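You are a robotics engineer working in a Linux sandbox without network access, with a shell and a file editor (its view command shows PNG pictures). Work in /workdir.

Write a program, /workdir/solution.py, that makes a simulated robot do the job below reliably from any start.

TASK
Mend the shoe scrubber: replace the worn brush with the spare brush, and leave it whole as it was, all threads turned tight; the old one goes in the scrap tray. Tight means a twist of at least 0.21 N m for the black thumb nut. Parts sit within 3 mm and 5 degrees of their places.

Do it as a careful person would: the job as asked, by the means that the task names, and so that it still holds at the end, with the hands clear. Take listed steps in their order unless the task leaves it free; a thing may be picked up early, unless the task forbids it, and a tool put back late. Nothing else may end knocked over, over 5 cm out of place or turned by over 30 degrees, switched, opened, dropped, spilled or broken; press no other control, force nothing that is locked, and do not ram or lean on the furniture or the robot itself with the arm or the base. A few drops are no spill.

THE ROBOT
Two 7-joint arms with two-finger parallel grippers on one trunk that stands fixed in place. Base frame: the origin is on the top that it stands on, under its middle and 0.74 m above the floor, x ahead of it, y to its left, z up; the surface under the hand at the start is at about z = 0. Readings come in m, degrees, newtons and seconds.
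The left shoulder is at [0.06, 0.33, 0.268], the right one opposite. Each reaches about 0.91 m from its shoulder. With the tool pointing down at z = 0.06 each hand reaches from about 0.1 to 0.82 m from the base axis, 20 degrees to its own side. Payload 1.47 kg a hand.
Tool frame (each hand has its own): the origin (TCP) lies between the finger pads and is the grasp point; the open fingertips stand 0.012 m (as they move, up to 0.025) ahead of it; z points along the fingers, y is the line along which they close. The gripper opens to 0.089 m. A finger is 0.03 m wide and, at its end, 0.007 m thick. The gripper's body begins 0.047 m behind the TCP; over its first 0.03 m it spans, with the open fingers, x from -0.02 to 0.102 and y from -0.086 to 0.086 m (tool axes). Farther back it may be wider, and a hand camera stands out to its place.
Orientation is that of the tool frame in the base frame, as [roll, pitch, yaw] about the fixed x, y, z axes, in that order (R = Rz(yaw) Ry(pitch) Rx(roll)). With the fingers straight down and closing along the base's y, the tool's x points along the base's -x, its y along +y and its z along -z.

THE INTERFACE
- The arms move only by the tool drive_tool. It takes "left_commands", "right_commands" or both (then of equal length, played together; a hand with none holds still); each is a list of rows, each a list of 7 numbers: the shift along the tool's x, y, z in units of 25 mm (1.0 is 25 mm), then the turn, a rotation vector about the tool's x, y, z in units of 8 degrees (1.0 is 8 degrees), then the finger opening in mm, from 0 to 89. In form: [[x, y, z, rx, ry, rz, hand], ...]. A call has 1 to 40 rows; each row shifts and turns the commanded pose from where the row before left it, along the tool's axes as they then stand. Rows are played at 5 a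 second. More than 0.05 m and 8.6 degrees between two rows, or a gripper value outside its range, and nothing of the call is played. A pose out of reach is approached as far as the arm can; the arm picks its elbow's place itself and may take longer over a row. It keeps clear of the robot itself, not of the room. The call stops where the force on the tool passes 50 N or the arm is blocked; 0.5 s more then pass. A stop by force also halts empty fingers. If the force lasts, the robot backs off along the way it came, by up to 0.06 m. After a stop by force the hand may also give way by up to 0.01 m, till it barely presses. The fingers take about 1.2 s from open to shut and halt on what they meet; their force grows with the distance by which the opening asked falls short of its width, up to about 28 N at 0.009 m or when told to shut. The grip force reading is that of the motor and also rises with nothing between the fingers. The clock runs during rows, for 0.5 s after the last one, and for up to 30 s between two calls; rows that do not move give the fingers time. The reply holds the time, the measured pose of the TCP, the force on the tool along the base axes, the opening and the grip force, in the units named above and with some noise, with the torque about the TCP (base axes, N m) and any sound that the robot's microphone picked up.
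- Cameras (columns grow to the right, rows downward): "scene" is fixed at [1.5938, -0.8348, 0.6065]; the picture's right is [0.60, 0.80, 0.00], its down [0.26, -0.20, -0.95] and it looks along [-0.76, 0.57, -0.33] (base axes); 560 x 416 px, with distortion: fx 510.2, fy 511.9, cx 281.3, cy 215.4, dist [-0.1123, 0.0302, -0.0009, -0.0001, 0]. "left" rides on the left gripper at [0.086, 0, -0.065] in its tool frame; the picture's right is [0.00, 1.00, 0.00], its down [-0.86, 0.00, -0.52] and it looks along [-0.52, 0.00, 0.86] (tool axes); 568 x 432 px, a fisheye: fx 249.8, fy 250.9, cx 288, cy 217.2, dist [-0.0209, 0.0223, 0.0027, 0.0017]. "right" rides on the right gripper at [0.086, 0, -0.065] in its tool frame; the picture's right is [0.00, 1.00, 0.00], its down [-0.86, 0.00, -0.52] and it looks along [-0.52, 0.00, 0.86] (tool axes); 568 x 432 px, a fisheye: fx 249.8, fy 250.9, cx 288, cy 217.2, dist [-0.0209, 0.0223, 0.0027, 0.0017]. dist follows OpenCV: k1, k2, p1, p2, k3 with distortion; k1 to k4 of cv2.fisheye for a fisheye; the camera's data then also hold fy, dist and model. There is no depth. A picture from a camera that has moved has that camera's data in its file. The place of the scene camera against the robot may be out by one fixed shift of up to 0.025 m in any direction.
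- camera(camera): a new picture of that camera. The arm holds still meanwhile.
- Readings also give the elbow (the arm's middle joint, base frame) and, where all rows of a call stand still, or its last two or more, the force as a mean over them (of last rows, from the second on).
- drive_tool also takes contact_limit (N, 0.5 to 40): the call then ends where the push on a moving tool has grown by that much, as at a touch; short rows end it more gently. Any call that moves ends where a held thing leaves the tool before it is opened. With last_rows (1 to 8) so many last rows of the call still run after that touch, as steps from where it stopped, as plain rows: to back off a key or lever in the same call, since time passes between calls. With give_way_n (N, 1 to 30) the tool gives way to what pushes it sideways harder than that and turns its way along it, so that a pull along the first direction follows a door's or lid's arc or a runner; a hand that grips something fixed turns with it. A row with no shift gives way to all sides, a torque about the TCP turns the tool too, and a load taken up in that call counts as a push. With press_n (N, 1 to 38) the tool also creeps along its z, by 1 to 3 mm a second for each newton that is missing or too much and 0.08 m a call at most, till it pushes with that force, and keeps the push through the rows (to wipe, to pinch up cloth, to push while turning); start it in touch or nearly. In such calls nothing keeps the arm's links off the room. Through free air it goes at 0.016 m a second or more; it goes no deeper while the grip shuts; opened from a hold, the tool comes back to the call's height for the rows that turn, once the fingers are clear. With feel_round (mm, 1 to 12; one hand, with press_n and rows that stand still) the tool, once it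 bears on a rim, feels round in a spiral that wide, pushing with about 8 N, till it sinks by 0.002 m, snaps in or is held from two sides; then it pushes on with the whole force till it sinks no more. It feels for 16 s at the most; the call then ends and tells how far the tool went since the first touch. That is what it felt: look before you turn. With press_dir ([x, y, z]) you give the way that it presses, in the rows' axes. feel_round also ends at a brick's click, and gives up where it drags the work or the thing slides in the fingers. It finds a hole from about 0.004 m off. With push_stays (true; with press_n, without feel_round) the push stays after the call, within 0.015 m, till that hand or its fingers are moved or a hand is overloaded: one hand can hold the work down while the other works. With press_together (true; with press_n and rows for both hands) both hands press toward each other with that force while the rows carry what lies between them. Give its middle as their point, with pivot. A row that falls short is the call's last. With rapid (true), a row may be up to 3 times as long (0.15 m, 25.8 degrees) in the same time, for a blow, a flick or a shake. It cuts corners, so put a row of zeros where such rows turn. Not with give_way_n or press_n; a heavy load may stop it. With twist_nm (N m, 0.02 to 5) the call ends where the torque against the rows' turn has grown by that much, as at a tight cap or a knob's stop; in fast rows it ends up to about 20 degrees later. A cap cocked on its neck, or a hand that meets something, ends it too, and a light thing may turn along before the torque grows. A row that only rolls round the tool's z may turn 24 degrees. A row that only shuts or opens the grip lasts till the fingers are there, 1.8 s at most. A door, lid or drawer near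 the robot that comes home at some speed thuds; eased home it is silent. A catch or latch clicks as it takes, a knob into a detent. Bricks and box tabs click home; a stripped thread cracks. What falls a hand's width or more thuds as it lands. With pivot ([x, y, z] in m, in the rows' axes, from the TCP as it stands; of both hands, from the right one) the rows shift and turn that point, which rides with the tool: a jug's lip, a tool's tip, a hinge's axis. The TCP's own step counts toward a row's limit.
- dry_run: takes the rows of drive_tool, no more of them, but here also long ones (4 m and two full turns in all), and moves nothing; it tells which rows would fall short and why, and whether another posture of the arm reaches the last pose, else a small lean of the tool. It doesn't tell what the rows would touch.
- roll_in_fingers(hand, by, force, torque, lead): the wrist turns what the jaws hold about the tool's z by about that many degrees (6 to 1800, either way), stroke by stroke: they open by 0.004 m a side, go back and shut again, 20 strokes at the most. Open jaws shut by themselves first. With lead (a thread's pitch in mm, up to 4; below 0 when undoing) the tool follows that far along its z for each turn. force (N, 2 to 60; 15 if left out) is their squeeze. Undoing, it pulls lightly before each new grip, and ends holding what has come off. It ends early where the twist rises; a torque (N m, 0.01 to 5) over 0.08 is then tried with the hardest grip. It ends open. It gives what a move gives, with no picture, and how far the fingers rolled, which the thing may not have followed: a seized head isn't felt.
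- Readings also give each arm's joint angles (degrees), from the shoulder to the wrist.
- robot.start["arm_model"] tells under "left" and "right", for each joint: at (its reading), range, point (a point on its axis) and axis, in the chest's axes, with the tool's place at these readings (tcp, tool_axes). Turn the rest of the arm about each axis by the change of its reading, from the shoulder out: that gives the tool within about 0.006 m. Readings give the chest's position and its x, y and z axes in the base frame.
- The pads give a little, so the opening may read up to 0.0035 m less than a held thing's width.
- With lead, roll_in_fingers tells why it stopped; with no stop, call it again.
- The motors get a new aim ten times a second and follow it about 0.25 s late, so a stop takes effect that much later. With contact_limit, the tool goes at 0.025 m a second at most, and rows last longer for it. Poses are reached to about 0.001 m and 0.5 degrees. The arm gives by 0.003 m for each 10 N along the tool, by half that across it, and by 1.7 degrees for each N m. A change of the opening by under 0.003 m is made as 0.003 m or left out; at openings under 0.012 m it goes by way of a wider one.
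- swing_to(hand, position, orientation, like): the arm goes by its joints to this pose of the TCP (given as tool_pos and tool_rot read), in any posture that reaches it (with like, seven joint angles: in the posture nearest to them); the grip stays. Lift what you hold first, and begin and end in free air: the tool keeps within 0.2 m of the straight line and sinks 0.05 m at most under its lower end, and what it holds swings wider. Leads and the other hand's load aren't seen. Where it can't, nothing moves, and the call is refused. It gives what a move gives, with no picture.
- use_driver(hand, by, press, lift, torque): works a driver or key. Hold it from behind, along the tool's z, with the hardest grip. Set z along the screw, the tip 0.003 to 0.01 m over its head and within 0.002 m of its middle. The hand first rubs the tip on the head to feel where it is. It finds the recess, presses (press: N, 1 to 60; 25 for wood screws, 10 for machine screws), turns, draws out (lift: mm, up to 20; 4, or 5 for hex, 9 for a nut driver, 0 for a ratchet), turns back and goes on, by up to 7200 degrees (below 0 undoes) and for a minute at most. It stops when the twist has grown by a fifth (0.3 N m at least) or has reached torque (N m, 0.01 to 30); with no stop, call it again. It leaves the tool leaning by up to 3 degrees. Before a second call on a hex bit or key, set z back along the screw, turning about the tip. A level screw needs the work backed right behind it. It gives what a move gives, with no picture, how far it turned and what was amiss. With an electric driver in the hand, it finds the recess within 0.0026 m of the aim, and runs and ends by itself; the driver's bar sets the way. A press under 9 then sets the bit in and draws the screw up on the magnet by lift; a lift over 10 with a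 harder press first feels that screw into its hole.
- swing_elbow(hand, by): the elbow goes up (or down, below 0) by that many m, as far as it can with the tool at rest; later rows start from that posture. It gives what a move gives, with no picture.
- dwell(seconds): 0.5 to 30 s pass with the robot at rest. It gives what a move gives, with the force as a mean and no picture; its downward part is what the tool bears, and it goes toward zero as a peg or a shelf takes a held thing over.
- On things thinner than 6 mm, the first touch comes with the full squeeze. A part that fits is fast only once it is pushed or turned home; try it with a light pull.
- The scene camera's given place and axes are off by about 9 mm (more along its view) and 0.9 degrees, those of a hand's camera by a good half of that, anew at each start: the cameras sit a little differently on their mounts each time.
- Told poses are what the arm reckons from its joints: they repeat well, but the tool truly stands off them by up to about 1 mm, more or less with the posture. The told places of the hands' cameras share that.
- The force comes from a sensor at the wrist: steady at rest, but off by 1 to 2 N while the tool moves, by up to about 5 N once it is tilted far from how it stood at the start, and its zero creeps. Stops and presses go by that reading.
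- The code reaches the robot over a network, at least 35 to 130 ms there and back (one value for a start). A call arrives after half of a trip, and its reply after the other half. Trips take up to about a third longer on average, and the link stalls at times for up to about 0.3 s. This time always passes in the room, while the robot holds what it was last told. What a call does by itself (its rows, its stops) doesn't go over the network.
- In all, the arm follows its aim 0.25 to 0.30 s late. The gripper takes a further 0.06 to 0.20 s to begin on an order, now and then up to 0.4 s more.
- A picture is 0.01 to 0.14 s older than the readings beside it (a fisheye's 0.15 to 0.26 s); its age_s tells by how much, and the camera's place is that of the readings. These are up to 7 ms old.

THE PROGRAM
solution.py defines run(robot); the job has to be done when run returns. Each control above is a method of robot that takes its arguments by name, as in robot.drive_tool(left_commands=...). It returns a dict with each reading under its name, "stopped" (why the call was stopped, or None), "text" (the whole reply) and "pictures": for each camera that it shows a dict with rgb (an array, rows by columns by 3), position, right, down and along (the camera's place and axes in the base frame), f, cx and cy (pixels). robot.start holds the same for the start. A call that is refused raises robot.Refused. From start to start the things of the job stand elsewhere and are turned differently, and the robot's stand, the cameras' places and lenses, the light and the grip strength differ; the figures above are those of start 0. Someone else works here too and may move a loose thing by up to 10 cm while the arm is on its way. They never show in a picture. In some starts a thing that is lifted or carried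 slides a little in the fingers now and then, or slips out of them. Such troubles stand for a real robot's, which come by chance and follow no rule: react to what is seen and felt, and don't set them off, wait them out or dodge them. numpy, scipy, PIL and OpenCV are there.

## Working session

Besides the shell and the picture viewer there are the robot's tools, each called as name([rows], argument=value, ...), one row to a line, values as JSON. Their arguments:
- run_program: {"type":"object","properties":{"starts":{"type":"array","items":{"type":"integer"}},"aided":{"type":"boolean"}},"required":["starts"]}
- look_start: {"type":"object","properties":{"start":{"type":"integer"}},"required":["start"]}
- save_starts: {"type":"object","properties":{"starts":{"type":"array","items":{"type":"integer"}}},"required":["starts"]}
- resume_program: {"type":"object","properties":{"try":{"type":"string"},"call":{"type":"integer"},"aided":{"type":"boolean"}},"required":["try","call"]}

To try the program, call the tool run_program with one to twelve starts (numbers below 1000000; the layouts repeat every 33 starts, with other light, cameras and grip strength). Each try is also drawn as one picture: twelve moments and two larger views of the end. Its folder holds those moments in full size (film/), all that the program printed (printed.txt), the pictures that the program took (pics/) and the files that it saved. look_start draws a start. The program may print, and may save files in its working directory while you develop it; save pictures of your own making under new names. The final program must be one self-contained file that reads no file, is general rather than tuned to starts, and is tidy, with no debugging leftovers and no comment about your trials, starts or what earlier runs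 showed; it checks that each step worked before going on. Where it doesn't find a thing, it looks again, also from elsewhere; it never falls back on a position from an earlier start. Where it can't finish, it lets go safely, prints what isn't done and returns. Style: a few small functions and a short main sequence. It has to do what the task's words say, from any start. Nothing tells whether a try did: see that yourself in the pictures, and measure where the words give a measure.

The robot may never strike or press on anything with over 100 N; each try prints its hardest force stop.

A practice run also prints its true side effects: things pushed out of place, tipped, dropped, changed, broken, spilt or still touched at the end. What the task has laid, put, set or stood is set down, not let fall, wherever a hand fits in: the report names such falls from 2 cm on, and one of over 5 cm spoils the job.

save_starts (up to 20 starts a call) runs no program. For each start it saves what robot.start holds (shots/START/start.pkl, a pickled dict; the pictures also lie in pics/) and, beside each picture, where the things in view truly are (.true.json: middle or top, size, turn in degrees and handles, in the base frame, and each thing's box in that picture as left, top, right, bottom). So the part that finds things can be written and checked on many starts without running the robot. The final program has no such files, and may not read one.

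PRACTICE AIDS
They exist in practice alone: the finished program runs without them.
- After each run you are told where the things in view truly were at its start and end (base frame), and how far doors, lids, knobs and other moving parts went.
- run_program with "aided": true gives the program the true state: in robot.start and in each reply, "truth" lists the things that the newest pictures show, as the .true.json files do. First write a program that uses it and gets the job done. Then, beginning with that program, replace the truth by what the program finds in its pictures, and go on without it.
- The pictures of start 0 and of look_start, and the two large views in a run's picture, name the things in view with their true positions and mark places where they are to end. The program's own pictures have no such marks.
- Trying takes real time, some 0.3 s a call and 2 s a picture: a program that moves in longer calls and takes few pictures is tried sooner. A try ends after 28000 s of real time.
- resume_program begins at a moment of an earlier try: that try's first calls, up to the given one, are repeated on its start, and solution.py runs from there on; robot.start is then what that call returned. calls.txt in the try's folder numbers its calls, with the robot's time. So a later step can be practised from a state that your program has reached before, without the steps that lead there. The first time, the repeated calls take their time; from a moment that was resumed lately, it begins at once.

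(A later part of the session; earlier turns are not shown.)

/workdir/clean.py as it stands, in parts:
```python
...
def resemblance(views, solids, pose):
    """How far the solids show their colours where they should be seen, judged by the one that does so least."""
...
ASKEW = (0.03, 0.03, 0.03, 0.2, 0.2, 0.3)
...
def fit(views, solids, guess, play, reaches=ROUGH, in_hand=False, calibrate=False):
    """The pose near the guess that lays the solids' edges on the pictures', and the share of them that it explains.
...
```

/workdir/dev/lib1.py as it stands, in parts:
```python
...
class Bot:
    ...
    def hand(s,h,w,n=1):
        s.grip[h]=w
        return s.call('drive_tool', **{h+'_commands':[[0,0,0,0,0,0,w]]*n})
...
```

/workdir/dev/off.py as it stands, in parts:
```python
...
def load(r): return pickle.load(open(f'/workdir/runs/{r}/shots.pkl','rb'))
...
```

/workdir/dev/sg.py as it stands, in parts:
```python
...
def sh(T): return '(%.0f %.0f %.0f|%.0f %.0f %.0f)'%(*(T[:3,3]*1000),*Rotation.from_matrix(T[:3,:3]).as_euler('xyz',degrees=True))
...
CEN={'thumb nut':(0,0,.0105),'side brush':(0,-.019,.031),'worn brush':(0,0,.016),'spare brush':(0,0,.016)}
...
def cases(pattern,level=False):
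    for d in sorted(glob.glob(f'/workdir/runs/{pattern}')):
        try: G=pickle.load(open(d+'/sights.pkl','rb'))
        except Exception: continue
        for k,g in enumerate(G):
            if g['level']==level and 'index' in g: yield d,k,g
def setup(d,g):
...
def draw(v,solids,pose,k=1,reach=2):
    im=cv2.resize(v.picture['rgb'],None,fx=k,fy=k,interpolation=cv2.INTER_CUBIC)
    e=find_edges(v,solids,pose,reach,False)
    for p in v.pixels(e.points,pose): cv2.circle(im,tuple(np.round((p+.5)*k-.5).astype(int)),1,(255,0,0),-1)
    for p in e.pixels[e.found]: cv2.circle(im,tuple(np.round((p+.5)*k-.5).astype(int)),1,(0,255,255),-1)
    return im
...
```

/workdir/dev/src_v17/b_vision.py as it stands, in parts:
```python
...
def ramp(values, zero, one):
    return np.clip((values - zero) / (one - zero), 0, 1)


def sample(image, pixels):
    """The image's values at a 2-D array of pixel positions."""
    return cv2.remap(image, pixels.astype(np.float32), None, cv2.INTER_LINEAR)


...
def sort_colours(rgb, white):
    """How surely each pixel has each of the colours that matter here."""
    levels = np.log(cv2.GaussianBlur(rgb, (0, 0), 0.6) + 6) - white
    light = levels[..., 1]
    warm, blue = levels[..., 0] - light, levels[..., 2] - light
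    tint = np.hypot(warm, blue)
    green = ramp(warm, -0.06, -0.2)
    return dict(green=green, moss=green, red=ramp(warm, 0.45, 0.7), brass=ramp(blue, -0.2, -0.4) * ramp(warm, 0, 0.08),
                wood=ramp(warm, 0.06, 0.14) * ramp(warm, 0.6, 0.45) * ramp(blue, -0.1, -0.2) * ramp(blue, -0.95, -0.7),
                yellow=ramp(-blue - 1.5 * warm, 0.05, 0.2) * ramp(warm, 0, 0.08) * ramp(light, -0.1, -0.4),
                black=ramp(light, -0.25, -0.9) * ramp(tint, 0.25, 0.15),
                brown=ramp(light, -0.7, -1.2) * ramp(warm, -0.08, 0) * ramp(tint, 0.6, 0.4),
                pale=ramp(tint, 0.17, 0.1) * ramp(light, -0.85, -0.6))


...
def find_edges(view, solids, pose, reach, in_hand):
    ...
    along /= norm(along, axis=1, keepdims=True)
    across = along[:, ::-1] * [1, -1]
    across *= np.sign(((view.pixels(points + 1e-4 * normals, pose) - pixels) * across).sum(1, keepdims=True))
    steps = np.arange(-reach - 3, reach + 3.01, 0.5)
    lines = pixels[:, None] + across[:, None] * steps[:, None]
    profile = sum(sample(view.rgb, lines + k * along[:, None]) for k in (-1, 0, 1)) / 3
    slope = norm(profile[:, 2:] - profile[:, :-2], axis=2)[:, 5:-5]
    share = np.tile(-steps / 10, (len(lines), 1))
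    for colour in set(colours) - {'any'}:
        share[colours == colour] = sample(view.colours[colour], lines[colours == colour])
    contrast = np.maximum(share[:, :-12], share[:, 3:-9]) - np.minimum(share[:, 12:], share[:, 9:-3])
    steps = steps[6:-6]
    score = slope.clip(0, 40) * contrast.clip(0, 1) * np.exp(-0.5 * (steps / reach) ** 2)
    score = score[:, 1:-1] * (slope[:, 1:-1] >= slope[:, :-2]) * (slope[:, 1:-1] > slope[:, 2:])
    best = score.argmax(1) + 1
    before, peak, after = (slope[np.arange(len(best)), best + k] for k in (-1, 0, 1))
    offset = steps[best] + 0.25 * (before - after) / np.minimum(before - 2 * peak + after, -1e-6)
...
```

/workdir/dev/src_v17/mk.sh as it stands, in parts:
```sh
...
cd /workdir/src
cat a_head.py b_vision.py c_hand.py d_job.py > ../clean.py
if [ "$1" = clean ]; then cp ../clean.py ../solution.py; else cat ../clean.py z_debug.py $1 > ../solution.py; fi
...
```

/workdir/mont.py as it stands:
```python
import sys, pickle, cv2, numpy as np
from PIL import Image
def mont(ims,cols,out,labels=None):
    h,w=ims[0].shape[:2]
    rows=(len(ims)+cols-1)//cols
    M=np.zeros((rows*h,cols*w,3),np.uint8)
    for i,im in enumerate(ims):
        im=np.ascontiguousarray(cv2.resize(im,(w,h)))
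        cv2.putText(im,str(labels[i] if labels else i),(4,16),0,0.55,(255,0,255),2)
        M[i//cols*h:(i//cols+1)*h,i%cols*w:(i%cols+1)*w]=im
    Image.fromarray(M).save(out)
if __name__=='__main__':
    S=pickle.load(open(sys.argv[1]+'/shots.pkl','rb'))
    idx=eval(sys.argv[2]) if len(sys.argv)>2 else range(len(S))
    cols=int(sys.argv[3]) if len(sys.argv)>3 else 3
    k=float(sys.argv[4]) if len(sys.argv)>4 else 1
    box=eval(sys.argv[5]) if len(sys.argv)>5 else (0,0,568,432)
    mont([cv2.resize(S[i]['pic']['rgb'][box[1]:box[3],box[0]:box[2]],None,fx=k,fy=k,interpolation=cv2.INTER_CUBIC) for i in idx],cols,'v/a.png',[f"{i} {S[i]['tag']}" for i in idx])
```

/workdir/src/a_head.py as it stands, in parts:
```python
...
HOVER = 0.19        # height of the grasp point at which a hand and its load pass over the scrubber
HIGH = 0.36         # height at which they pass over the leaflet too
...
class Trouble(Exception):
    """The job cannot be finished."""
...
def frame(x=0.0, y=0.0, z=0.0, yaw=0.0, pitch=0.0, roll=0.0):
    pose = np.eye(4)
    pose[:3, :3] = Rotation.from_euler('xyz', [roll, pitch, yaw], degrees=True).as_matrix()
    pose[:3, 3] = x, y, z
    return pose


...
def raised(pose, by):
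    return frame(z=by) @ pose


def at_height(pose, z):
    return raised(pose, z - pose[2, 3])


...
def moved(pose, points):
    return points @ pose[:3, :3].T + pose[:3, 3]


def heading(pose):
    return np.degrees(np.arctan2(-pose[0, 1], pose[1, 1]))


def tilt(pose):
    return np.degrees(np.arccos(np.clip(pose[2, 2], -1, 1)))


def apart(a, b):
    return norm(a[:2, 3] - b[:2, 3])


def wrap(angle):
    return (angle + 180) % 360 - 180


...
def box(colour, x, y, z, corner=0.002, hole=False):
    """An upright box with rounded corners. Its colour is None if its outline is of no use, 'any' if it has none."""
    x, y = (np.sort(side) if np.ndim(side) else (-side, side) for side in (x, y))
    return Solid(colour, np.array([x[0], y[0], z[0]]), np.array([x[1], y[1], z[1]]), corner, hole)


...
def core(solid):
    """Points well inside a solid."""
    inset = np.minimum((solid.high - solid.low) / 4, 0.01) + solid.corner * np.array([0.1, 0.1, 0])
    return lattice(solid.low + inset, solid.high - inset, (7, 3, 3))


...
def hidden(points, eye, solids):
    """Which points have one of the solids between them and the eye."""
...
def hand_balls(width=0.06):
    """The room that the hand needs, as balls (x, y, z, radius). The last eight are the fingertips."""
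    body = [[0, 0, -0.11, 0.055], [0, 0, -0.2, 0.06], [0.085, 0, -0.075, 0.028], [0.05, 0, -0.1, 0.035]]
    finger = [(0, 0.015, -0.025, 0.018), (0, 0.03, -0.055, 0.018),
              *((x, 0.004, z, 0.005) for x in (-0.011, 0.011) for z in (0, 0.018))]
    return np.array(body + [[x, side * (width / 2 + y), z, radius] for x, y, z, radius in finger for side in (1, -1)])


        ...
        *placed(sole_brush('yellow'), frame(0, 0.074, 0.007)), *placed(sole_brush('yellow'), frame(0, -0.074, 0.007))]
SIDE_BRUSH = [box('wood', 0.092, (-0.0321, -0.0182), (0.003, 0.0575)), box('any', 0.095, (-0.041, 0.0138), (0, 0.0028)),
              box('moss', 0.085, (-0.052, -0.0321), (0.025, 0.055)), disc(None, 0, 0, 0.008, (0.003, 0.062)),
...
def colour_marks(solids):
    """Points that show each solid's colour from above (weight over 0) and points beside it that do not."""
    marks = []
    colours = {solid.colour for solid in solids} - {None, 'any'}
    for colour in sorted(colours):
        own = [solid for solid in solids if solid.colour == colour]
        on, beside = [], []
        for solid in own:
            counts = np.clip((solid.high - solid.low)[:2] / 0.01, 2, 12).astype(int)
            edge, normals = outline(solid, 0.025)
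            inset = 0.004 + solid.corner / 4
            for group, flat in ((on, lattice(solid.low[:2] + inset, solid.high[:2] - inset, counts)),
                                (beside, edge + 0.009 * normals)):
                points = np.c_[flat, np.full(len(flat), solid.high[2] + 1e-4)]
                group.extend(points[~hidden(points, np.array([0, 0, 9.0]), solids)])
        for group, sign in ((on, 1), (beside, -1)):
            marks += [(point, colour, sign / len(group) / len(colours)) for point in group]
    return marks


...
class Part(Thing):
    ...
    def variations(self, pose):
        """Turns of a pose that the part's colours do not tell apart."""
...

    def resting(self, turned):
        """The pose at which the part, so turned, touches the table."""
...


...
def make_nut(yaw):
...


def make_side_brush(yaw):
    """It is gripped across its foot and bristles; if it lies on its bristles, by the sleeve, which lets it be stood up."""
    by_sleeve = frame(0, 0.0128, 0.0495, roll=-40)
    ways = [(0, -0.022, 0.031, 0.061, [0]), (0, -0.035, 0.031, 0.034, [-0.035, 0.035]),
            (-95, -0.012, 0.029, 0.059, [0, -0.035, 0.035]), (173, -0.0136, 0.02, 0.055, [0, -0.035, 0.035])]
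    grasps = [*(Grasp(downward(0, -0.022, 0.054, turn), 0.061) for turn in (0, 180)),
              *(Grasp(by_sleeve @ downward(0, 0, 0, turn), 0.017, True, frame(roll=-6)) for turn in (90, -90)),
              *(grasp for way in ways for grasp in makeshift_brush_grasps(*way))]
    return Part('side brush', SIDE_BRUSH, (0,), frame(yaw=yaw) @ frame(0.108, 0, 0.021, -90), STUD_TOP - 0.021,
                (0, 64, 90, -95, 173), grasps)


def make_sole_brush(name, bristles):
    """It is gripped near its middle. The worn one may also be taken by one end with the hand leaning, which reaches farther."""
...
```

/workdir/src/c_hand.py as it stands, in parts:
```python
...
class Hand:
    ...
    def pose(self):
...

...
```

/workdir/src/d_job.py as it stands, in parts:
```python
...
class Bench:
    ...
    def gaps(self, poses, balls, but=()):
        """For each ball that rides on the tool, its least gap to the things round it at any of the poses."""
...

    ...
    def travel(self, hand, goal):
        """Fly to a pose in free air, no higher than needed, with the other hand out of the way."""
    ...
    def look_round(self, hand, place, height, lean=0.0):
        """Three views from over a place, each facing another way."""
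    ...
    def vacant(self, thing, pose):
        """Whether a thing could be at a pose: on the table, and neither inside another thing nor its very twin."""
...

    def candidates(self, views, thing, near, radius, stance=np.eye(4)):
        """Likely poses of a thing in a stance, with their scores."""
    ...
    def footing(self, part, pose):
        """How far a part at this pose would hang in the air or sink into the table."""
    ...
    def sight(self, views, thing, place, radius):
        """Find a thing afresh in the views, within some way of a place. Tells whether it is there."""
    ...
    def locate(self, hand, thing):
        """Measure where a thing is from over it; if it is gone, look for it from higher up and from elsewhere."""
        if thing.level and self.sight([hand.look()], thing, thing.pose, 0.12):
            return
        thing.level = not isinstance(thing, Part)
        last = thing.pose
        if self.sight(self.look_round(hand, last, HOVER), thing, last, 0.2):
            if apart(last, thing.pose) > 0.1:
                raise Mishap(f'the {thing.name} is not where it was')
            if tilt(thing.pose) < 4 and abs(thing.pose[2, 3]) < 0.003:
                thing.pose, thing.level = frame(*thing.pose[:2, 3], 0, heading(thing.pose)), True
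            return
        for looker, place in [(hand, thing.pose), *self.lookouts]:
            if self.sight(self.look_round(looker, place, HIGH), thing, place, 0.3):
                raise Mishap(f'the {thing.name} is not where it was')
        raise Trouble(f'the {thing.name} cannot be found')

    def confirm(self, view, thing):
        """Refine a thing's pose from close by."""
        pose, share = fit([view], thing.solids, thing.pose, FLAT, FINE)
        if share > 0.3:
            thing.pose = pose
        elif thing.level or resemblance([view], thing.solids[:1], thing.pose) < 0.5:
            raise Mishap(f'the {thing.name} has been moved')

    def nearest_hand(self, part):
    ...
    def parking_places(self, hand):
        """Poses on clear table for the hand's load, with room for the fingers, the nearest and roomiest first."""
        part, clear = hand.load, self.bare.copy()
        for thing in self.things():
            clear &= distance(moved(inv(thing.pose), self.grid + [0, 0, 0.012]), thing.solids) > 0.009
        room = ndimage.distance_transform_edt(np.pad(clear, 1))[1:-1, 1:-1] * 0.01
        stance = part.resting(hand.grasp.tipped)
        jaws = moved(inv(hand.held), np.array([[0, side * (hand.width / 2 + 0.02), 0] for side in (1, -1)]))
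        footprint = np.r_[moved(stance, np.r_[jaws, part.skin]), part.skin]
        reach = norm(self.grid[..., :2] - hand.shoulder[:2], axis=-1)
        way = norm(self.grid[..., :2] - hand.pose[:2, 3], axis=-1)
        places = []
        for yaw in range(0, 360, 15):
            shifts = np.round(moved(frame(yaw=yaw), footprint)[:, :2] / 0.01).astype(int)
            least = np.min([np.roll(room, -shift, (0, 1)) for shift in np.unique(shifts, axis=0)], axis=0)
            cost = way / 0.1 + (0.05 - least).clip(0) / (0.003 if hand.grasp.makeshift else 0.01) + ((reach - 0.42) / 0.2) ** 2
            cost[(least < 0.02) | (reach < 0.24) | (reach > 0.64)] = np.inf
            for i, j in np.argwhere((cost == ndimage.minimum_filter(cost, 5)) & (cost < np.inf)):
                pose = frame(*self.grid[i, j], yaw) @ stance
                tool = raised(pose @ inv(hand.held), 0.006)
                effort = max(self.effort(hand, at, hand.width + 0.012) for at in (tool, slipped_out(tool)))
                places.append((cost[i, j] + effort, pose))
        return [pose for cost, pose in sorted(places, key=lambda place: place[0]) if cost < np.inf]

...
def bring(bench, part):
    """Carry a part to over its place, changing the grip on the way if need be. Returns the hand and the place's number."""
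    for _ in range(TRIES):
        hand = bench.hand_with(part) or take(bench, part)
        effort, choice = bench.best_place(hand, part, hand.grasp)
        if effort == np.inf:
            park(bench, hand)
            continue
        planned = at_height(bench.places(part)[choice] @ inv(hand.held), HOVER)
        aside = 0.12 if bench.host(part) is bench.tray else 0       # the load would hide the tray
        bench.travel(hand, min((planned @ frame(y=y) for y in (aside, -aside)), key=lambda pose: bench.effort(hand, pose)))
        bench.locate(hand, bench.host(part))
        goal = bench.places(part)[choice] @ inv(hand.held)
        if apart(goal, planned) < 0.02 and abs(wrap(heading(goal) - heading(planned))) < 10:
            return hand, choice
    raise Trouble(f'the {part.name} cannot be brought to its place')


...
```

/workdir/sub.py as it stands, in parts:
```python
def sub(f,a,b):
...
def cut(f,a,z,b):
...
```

View /workdir/v/a.png

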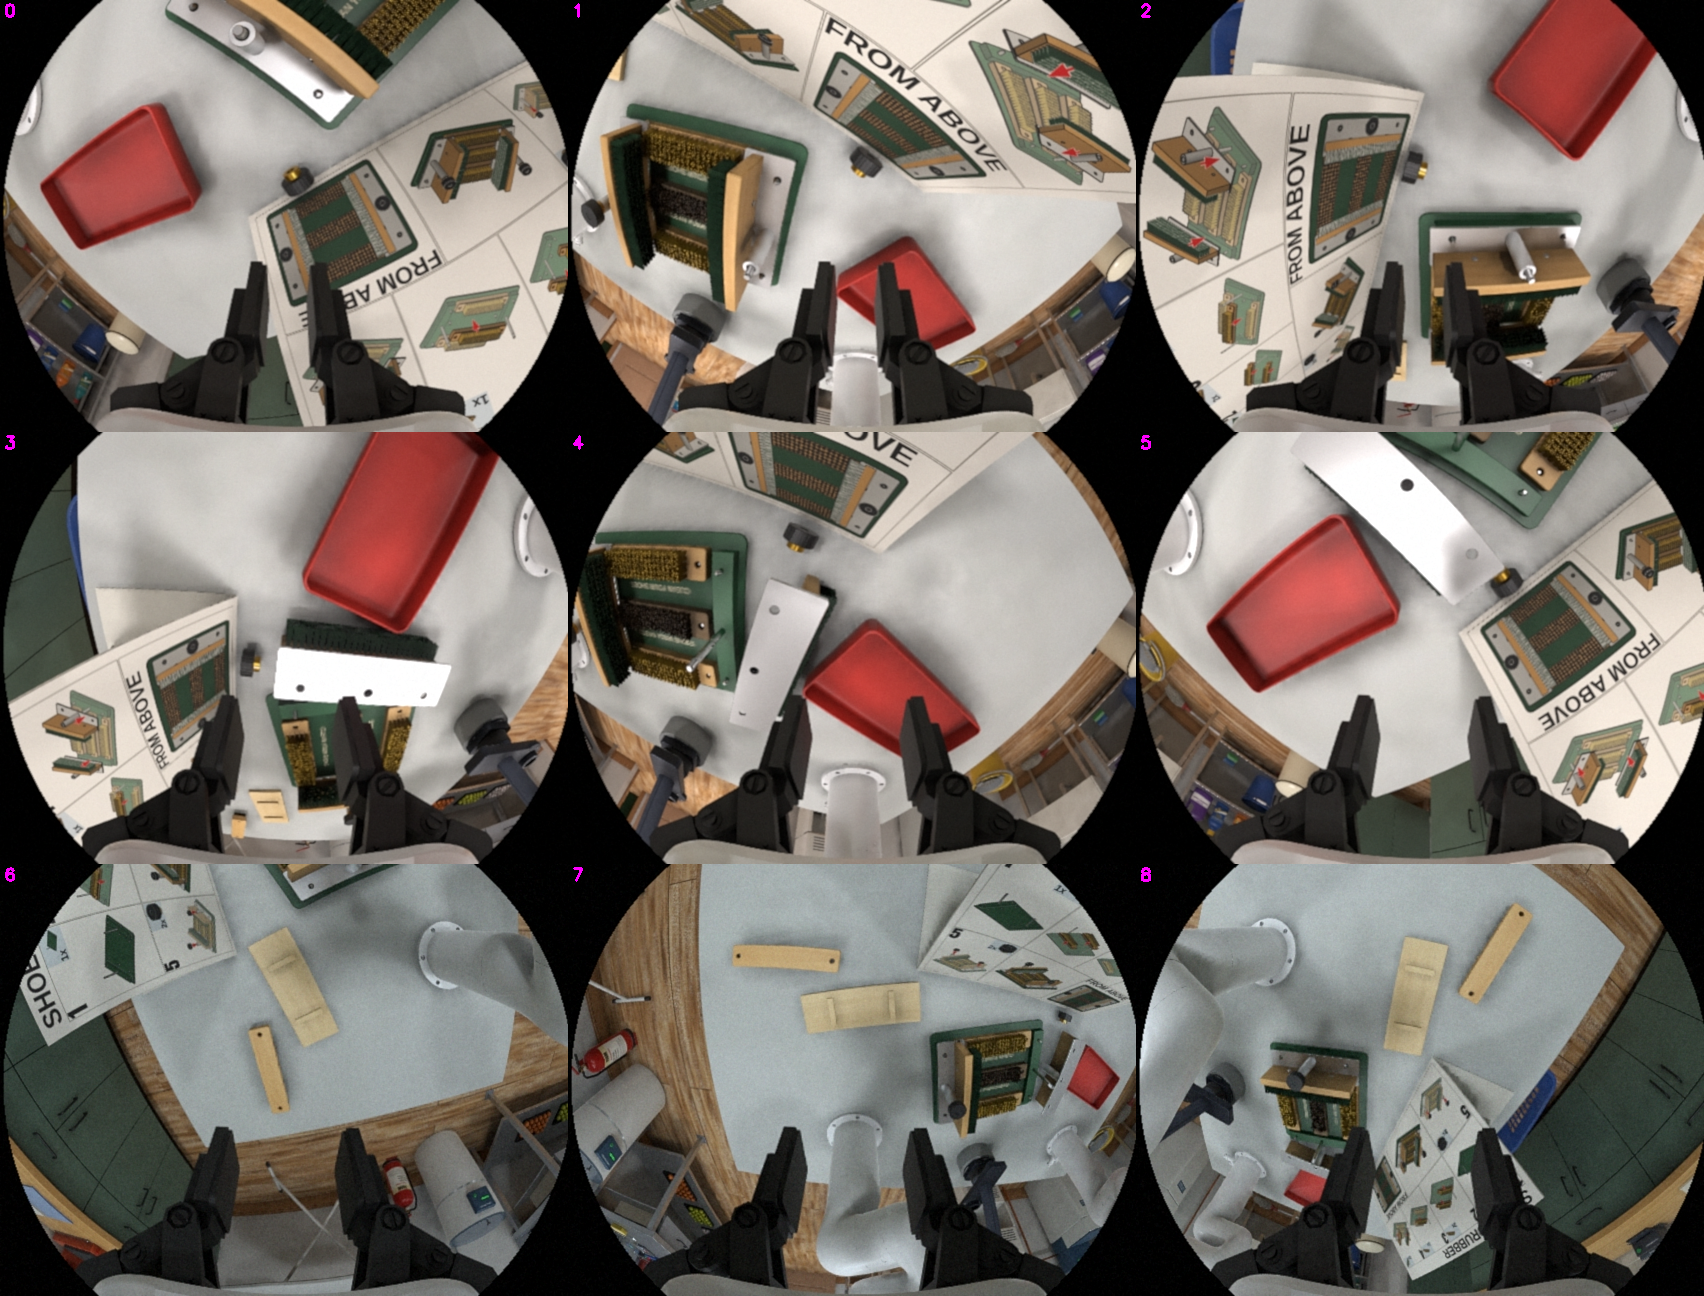

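```bash
cd /workdir/dev; python3 - <<'EOF'
from sg import *
for part in (make_nut(0),make_side_brush(0),make_sole_brush('a','yellow')):
    seen=set()
    for g in part.grasps:
        if not g.makeshift: continue
        tool=raised(part.resting(g.tipped)@g.pose,0.006); B=hand_balls(g.width+0.012)
        c=(moved(tool,B[:,:3])[:,2]-B[:,3])*1000
        # from which stances is it usable
        us=[]
        for s in part.stances:
            best=None
            for yaw in (range(0,360,5) if part.threaded else [0]):
                t=s@frame(yaw=yaw)@g.pose; B2=hand_balls(g.width+0.019)
                if tilt(t)>128 and (moved(t,B2[:,:3])[:,2]-B2[:,3]).min()>-0.001: best=1
            if best: us.append(round(tilt(s)))
        key=(round(tilt(g.pose)),round(tilt(g.tipped)),round(c.min(),1),int(c.argmin()),tuple(us))
        if key not in seen: seen.add(key); print(part.name,sh(g.pose),'tipped %.0f'%tilt(g.tipped),'lean %.0f'%(180-tilt(tool)),'clear %.1f ball %d'%(c.min(),c.argmin()),us)
EOF
cd ..; ./ev 021_start12 "DROP side" 30 170
```

```text
thumb nut (10 0 30|180 -30 180) tipped 0 lean 30 clear 10.2 ball 10 [0, 47]
thumb nut (19 0 25|180 -30 180) tipped 0 lean 30 clear 5.2 ball 10 [0, 47]
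thumb nut (1 0 35|180 -30 180) tipped 0 lean 30 clear 15.2 ball 10 [0, 47]
thumb nut (17 0 23|180 -60 180) tipped 5 lean 55 clear 6.8 ball 10 [47, 90]
thumb nut (22 0 14|180 -60 180) tipped 5 lean 55 clear -1.4 ball 10 [47, 90]
thumb nut (12 0 32|180 -60 180) tipped 5 lean 55 clear 15.0 ball 10 [47, 90]
thumb nut (20 0 13|0 -90 0) tipped 35 lean 55 clear 8.2 ball 10 [47, 90]
thumb nut (20 0 3|0 -90 0) tipped 35 lean 55 clear 0.0 ball 10 [90]
thumb nut (20 0 23|0 -90 0) tipped 35 lean 55 clear 16.4 ball 10 [47, 90]
thumb nut (17 0 3|0 -60 0) tipped 65 lean 55 clear 9.8 ball 10 [90]
thumb nut (12 0 -6|0 -60 0) tipped 65 lean 55 clear 1.6 ball 10 [90]
thumb nut (22 0 12|0 -60 0) tipped 65 lean 55 clear 18.0 ball 10 [90]
thumb nut (3 0 -8|0 -30 0) tipped 95 lean 55 clear 2.4 ball 10 [180]
thumb nut (-8 0 -7|0 -0 0) tipped 125 lean 55 clear 2.7 ball 10 [180]
thumb nut (3 2 -8|0 -30 30) tipped 95 lean 55 clear 2.4 ball 11 [180]
thumb nut (-4 -7 -7|0 -0 60) tipped 125 lean 55 clear 2.7 ball 11 [180]
thumb nut (-17 10 13|150 -90 0) tipped 35 lean 55 clear 8.2 ball 11 [47, 90]
thumb nut (-17 10 3|150 -90 0) tipped 35 lean 55 clear 0.0 ball 11 [90]
thumb nut (-17 10 23|150 -90 0) tipped 35 lean 55 clear 16.4 ball 11 [47, 90]
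thumb nut (-15 9 3|0 -60 150) tipped 65 lean 55 clear 9.8 ball 11 [90]
thumb nut (-11 6 -6|0 -60 150) tipped 65 lean 55 clear 1.6 ball 11 [90]
thumb nut (-19 11 12|0 -60 150) tipped 65 lean 55 clear 18.0 ball 11 [90]
thumb nut (-9 -5 30|180 -30 30) tipped 0 lean 30 clear 10.2 ball 11 [0, 47]
thumb nut (-16 -9 25|180 -30 30) tipped 0 lean 30 clear 5.2 ball 11 [0, 47]
thumb nut (-1 -1 35|180 -30 30) tipped 0 lean 30 clear 15.2 ball 11 [0, 47]
thumb nut (-9 -15 23|180 -60 60) tipped 5 lean 55 clear 6.8 ball 11 [47, 90]
thumb nut (-11 -19 14|180 -60 60) tipped 5 lean 55 clear -1.4 ball 11 [47, 90]
thumb nut (-6 -11 32|180 -60 60) tipped 5 lean 55 clear 15.0 ball 11 [47, 90]
side brush (0 13 50|-180 -40 -90) tipped 6 lean 46 clear 29.9 ball 10 [0, 64, 90]
side brush (0 13 50|-180 40 90) tipped 6 lean 46 clear 18.3 ball 2 [0, 64, 90]
side brush (0 -22 54|180 0 180) tipped 0 lean 0 clear 37.0 ball 10 [0]
side brush (0 -35 27|85 0 180) tipped 40 lean 55 clear 10.3 ball 11 [95]
side brush (0 -35 27|-85 0 0) tipped 40 lean 55 clear 10.3 ball 10 [95]
side brush (0 -11 -3|-7 0 180) tipped 118 lean 55 clear 23.5 ball 10 [173]
side brush (0 -11 -3|7 0 0) tipped 118 lean 55 clear 23.5 ball 11 [173]
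a (0 0 27|180 0 180) tipped 0 lean 0 clear 10.0 ball 10 [0]
a (0 23 15|-90 0 180) tipped 35 lean 55 clear 6.1 ball 10 [90]
a (0 23 15|90 -0 -0) tipped 35 lean 55 clear 6.1 ball 11 [90]
a (0 -23 15|90 0 -180) tipped 35 lean 55 clear 6.1 ball 11 []
a (0 -23 15|-90 0 0) tipped 35 lean 55 clear 6.1 ball 14 []
a (0 0 -11|-0 0 180) tipped 125 lean 55 clear 3.8 ball 10 [180]
a (0 0 -11|0 0 0) tipped 125 lean 55 clear 3.8 ball 11 [180]
a (0 -0 -11|-0 0 0) tipped 125 lean 55 clear 3.8 ball 14 [180]
DROP side (237 267 190|177 -0 2) on scrubber at (-144 47 0|0 0 87)
   sight True (240 287 52|89 0 -173) [([0.195, 0.186, 0.052], 93.0, 0), ([0.237, 0.318, 0.033], -84.0, 90)]
   sight True (240 288 52|90 -0 -174) [([0.195, 0.186, 0.052], 93.0, 0), ([0.237, 0.318, 0.033], -84.0, 90)]
   grasp left (0 12 49|-180 40 90) tipped (0 0 0|-6 0 0)
   sight True (294 400 0|-0 -0 -90) [([0.195, 0.186, 0.052], 93.0, 0), ([0.276, 0.4, 0.031], -1.0, 0)]
RECOVERED
   sight True (294 400 0|0 0 -90) [([0.195, 0.186, 0.052], 93.0, 0), ([0.276, 0.4, 0.031], -1.0, 0)]
   grasp left (0 -22 54|180 0 180) regular
DROP side (224 139 190|168 0 89) on scrubber at (-39 61 0|0 0 87)
   sight False (256 139 0|0 0 0) [([0.195, 0.186, 0.052], 93.0, 0), ([0.225, 0.082, 0.089], -84.0, 80)]
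   sight True (257 75 100|78 3 -114) [([0.195, 0.186, 0.052], 93.0, 0), ([0.225, 0.082, 0.089], -84.0, 80)]
   sight False (257 75 100|78 3 -114) [([0.195, 0.186, 0.052], 93.0, 0), ([0.225, 0.082, 0.089], -84.0, 80)]
   sight True (251 63 100|78 16 -116) [([0.195, 0.186, 0.052], 93.0, 0), ([0.225, 0.082, 0.089], -84.0, 80)]
   sight True (254 69 101|80 12 -115) [([0.195, 0.186, 0.052], 93.0, 0), ([0.225, 0.082, 0.089], -84.0, 80)]
   sight True (251 63 101|79 15 -116) [([0.195, 0.186, 0.052], 93.0, 0), ([0.225, 0.082, 0.089], -84.0, 80)]
!! approach Trouble('no hand can get at the side brush')
FAILED no hand can get at the side brush<sys>:0: UserWarning: Gimbal lock detected. Setting third angle to zero since it is not possible to uniquely determine all angles.
```

```bash
cd /workdir/dev; cat > sg5.py <<'EOF'
"""index of all fallen sightings: is the part in view, at what rank is it among the candidates"""
from sg import *
from collections import Counter
C=Counter()
for d,k,g in cases('*'):
    tr=[x for x in g['truth']]
    near=min((norm(np.array(x[0][:2])-g['place'][:2,3]) for x in tr if not (abs(x[0][2]-.093)<.003 and not x[2]) and not (abs(x[0][2]-.052)<.002 and not x[2])),default=9)
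    t=[x for x in tr if abs(norm(np.array(x[0][:2])-g['place'][:2,3])-near)<1e-6]
    C[d.split('/')[-1],g['name'],(t[0][2],round(t[0][0][2],2)) if t and near<g['radius'] else None]+=1
import itertools
for r,G in itertools.groupby(sorted(C,key=str),lambda k:k[0]):
    print(r,'; '.join('%s %s x%d'%(k[1][:5],k[2],C[k]) for k in G))
print(sum(C.values()))
EOF
python3 sg5.py | cut -c1-420
```

```text
016_start2 side  (90, 0.07) x1; side  (97, 0.03) x3; side  None x5; thumb (180, 0.01) x2; thumb None x1
016_start3 spare (8, 0.03) x1; worn  (0, 0.02) x2; worn  None x1
016_start4 side  (0, 0.03) x1; side  (64, 0.03) x7; side  (90, 0.03) x41
017_start10 side  (171, 0.03) x5; side  None x16; spare (0, 0.02) x1; spare (10, 0.03) x1; thumb (0, 0.01) x1; thumb (47, 0.01) x14; thumb (90, 0.01) x6; thumb None x2
017_start7 side  (36, 0.17) x3; side  (36, 0.34) x9; side  (38, 0.16) x1; side  (63, 0.15) x2; side  (63, 0.32) x1; side  (90, 0.03) x2; side  None x5; spare (0, 0.02) x1; spare (162, 0.02) x1; spare (8, 0.03) x1; spare None x1; thumb (90, 0.01) x14; thumb None x2
017_start9 side  (0, 0.03) x1; side  (64, 0.03) x17; spare (16, 0.03) x1; spare None x1; thumb (0, 0.01) x3; thumb (180, 0.01) x4; thumb (47, 0.01) x2; thumb (90, 0.01) x2; thumb (91, 0.04) x6; thumb None x5
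018_start105 spare (14, 0.03) x1
018_start108 side  (0, 0.03) x1; spare (0, 0.02) x1; spare (16, 0.03) x1
018_start111 spare (7, 0.03) x1
018_start33 spare (0, 0.02) x1; spare (16, 0.03) x1
018_start41 spare (6, 0.03) x1
018_start5 spare (8, 0.03) x1
021_start11 side  (171, 0.03) x7; side  None x17; spare (0, 0.02) x1; spare (14, 0.03) x1; spare (177, 0.02) x2; spare (180, 0.02) x15; thumb (90, 0.01) x9; thumb None x4
021_start12 side  (0, 0.03) x1; side  (80, 0.09) x6; side  (90, 0.03) x2; spare (0, 0.02) x1; spare (2, 0.02) x2; spare (7, 0.03) x1; thumb (0, 0.01) x6; thumb (46, 0.01) x2; thumb (90, 0.04) x2; thumb None x3
021_start13 side  (0, 0.03) x2; side  (3, 0.04) x2; side  (64, 0.03) x2; side  (95, 0.03) x2; spare (180, 0.02) x17; spare (5, 0.02) x1; thumb (0, 0.01) x1; thumb (90, 0.01) x2; thumb None x1
317
```

```bash
cd /workdir/dev; python3 - <<'EOF'
from sg import *
ims=[]
for d,k,g in cases('021_start11'):
    if k in (35,):
        b,t,views=setup(d,g)
        st=t.stances[4]; print(sh(st))
        for s,p in b.candidates(views,t,frame(.288,-.107),0.03,raised(st,.003)): print('%.2f'%s,sh(p))
        print('wide'); 
        for s,p in b.candidates(views,t,g['place'],0.2,raised(st,.003))[:6]: print('%.2f'%s,sh(p))
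        for yaw in (2,182):
            p=frame(yaw=yaw)@st; p[:3,3]+=np.array([.288,-.107,.031])-moved(p,np.array(CEN[t.name]))
            q,s=fit(views,t.solids,p,ASKEW); print(sh(p),sh(q),s,resemblance(views,t.solids,q),b.footing(t,q),b.vacant(t,q))
            ims+=[draw(v,t.solids,q,1) for v in views]
mont(ims,3,'/workdir/v/a.png')
EOF
```

```text
(0 0 62|173 0 0)
0.33 (313 -77 65|173 0 20)
wide
0.34 (194 19 65|173 0 -72)
0.32 (204 -6 65|173 0 -76)
0.29 (329 -66 65|173 0 24)
0.28 (284 -86 65|173 0 20)
0.27 (354 -61 65|173 0 20)
0.27 (214 -36 65|173 0 -72)
(289 -122 64|173 0 2) (290 -117 59|-174 -0 1) 0.3958333333333333 0.18614422 0.003225881350656143 True
(287 -92 64|173 0 -178) (289 -90 62|173 0 -179) 0.7445255474452555 0.33333334 0.0003406987482574217 True
```

View /workdir/v/a.png

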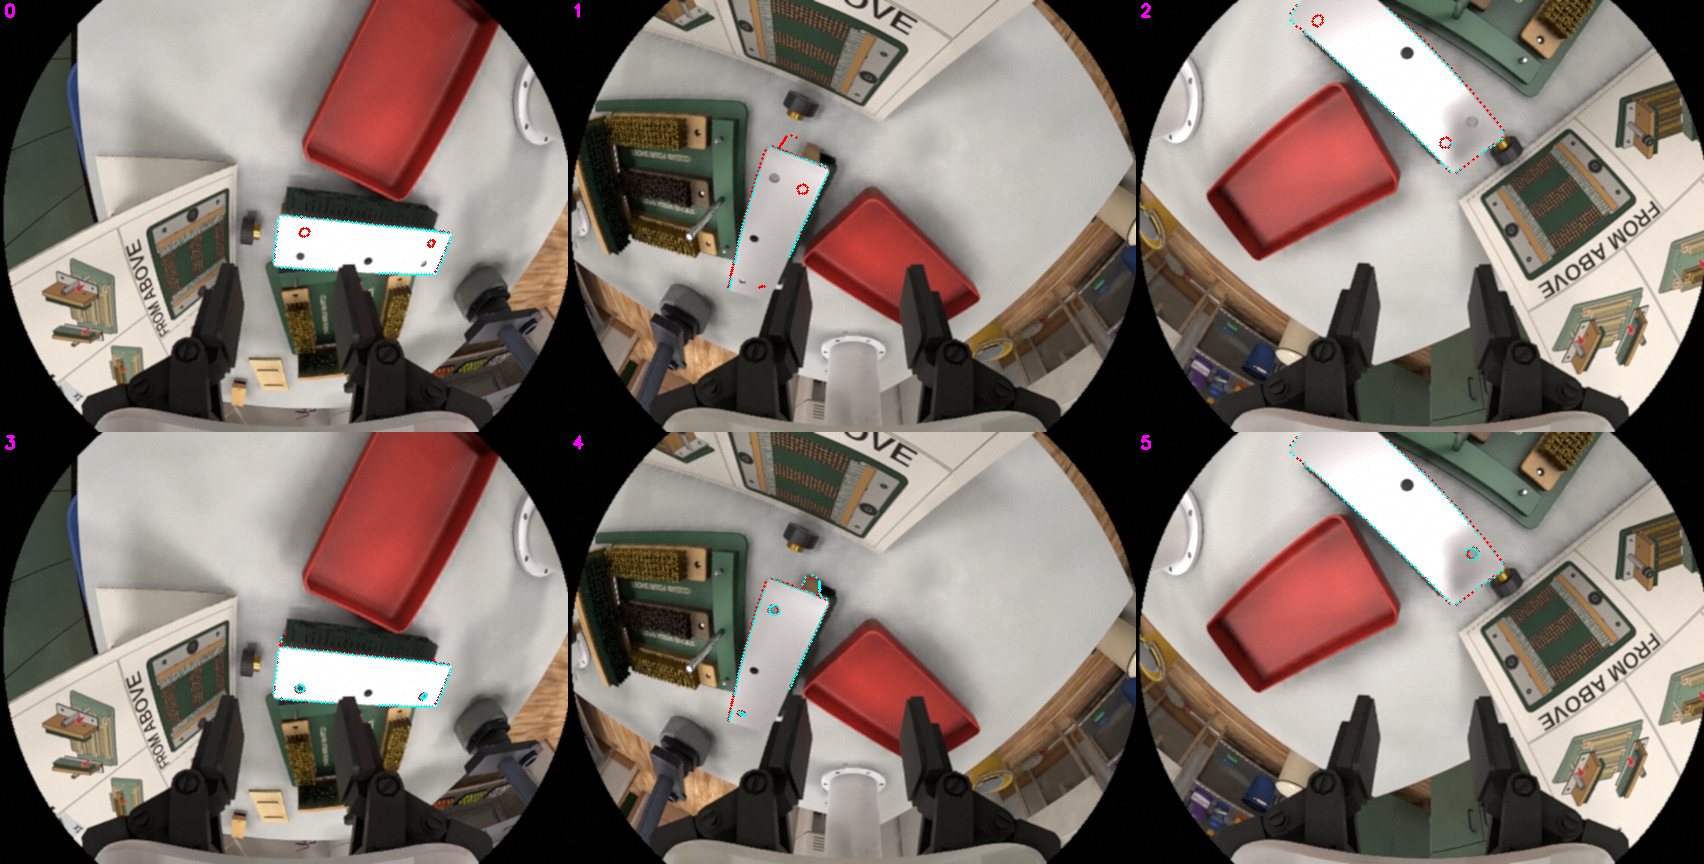

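```bash
cd /workdir/src; PYTHONPATH=.. python3 - <<'EOF'
from sub import *
sub('a_head.py',"box('any', 0.095, (-0.041, 0.0138), (0, 0.0028))","box('steel', 0.095, (-0.041, 0.0138), (0, 0.0028))")
sub('a_head.py','''    """Points that show each solid's colour from above (weight over 0) and points beside it that do not."""
    marks = []
    colours = {solid.colour for solid in solids} - {None, 'any'}
''','''    """Points that show each solid's colour from above (weight over 0) and points beside it that do not.

    Steel has the table's colour: it is known by being plain up to a sharp edge, and counts only if it lies on top.
    """
    marks = []
    top = max(solids, key=lambda solid: solid.high[2] - solid.hole)
    colours = {solid.colour for solid in solids if solid.colour != 'steel' or solid is top} - {None, 'any'}
''')
sub('a_head.py',"(beside, edge + 0.009 * normals)):","(beside, edge + (0.0005 if colour == 'steel' else 0.009) * normals)):")
sub('b_vision.py',"""    green = ramp(warm, -0.06, -0.2)
""","""    green = ramp(warm, -0.06, -0.2)
    edges = cv2.dilate(ramp(np.hypot(*np.gradient(light)), 0.015, 0.04), np.ones((9, 9)))
""")
sub('b_vision.py',"pale=ramp(tint, 0.17, 0.1) * ramp(light, -0.85, -0.6))","pale=ramp(tint, 0.17, 0.1) * ramp(light, -0.85, -0.6), steel=1 - cv2.GaussianBlur(edges, (0, 0), 2))")
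sub('b_vision.py',"set(colours) - {'any'}:","set(colours) - {'any', 'steel'}:")
sub('d_job.py',"tool = raised(pose @ inv(hand.held), 0.006)","tool = raised(pose @ inv(hand.held), 0.009)")
EOF
cd ../dev; cat > hyp.py <<'EOF'
"""dump rated hypotheses for a set of fallen sightings"""
from sg import *
from collections import Counter
import multiprocessing as mp
cv2.setNumThreads(1)
def truth_of(g):
    tr=[x for x in g['truth'] if not (abs(x[0][2]-.093)<.003 and not x[2]) and not (abs(x[0][2]-.052)<.002 and not x[2])]
    return min(tr,key=lambda x:norm(np.array(x[0][:2])-g['place'][:2,3])) if tr else None
def pick(pattern):
    C=Counter(); out=[]
    for d,k,g in cases(pattern):
        t=truth_of(g); inside=t and norm(np.array(t[0][:2])-g['place'][:2,3])<g['radius']
        if t and t[0][2]>0.12: continue
        key=(d,g['name'],(t[2],round(t[0][2],2)) if inside else None,g['radius']>0.25)
        C[key]+=1
        if C[key]<=(2 if not inside or 'spare' not in g['name'] else 1): out.append((d,k,g))
    return out
def parts(views,solids,pose):
    out={}
    for solid in (s for s in solids if s.colour in views[0].colours):
        shown,seen,points=0,0,core(solid)
        for view in views:
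            covered=hidden(points,(inv(pose)@view.camera)[:3,3],[s for s in solids if s is not solid])
            pixels=view.pixels(points,pose)[None]; w=sample(view.past_load,pixels)[0]*~covered
            shown+=sample(view.colours[solid.colour],pixels)[0]@w; seen+=w.sum()
        out[solid.colour]=(float(shown),float(seen))
    return out
def work(c):
    d,k,g=c; b,t,views=setup(d,g); tr=truth_of(g); H=[]; t0=time.time()
    near=frame(*g['place'][:2,3])
    for h in np.arange(0.003,0.1,0.015):
        for si,st in enumerate(t.stances):
            for rank,(score,guess) in enumerate(b.candidates(views,t,near,g['radius'],raised(st,h))[:5 if h<0.02 else 3]):
                for p in t.variations(guess):
                    q,s=fit(views,t.solids,p,ASKEW)
                    if s<0.3: continue
                    hs=np.sort(moved(q,t.skin)[:,2])
                    gap=b.gaps([q],np.pad(t.skin,((0,0),(0,1))),but=[t,b.stand,b.leaflet]).min()
                    e=(norm(np.array(tr[0])-moved(q,np.array(CEN[t.name])))*1000,tilt(q)-(tr[2] or 0)) if tr else (999,0)
                    H.append(dict(h=h,si=si,rank=rank,score=score,pose=q,share=s,res=parts(views,t.solids,q),low=hs[0],gap=gap,vac=b.vacant(t,q),e=e,
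                                  st=min(np.abs(hs-np.sort(moved(x,t.skin)[:,2])).mean() for x in t.stances)))
    inside=bool(tr and norm(np.array(tr[0][:2])-g['place'][:2,3])<g['radius'])
    return dict(d=d,k=k,name=g['name'],radius=g['radius'],place=g['place'],truth=tr,inside=inside,H=H,t=time.time()-t0)
if __name__=='__main__':
    L=pick(sys.argv[1]); print(len(L),flush=True); out=[]
    with mp.Pool(2) as P:
        for r in P.imap(work,L):
            out.append(r); pickle.dump(out,open(sys.argv[2],'wb'))
    print('done')
EOF
OMP_NUM_THREADS=1 OPENBLAS_NUM_THREADS=1 nohup python3 hyp.py "*" hyp1.pkl > hyp1.log 2>&1 &
sleep 240; cat hyp1.log; python3 -c "
import pickle;R=pickle.load(open('hyp1.pkl','rb'));print(len(R),[round(r['t']) for r in R])"
```

```text
129
28 [10, 10, 13, 29, 15, 31, 26, 34, 32, 4, 13, 8, 10, 22, 25, 25, 23, 27, 12, 13, 9, 16, 9, 9, 10, 9, 17, 8]
```

```bash
cd /workdir/src; PYTHONPATH=.. python3 - <<'EOF'
from sub import *
cut('d_job.py','''        last = thing.pose
        if self.sight(self.look_round(hand, last, HOVER)''','''    def confirm(self''','''        lookouts = [(looker, place, HIGH, 0.3) for looker, place in [(hand, thing.pose), *self.lookouts]]
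        for looker, place, height, radius in [(hand, thing.pose, HOVER, 0.2), *lookouts]:
            if not self.sight(self.look_round(looker, place, height), thing, place, radius):
                continue
            close = height == HOVER and apart(place, thing.pose) < 0.1
            if close or self.sight(self.look_round(self.nearest_hand(thing), thing.pose, HOVER), thing, thing.pose, 0.05):
                if tilt(thing.pose) < 4 and abs(thing.pose[2, 3]) < 0.003:
                    thing.pose, thing.level = frame(*thing.pose[:2, 3], 0, heading(thing.pose)), True
                return
        raise Trouble(f'the {thing.name} cannot be found')

''')
sub('d_job.py','''        if apart(goal, planned) < 0.02 and abs(wrap(heading(goal) - heading(planned))) < 10:
''','''        if apart(goal, planned) < 0.02 and abs(wrap(heading(goal) - heading(planned))) < 10:
            bench.travel(hand, at_height(goal, HOVER))
''')
sub('a_head.py','''            (-95, -0.012, 0.029, 0.059, [0, -0.035, 0.035]),''','''            (90, -0.016, 0.031, 0.062, [0]), (-95, -0.012, 0.029, 0.059, [0, -0.035, 0.035]),
           ''')
EOF
grep -n -A4 "ways = \[(0, -0.022" a_head.py; sleep 500; python3 -c "
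import pickle;R=pickle.load(open('../dev/hyp1.pkl','rb'));print(len(R))"
```

```text
313:    ways = [(0, -0.022, 0.031, 0.061, [0]), (0, -0.035, 0.031, 0.034, [-0.035, 0.035]),
314-            (90, -0.016, 0.031, 0.062, [0]), (-95, -0.012, 0.029, 0.059, [0, -0.035, 0.035]),
315-            (173, -0.0136, 0.02, 0.055, [0, -0.035, 0.035])]
316-    grasps = [*(Grasp(downward(0, -0.022, 0.054, turn), 0.061) for turn in (0, 180)),
317-              *(Grasp(by_sleeve @ downward(0, 0, 0, turn), 0.017, True, frame(roll=-6)) for turn in (90, -90)),
89
```

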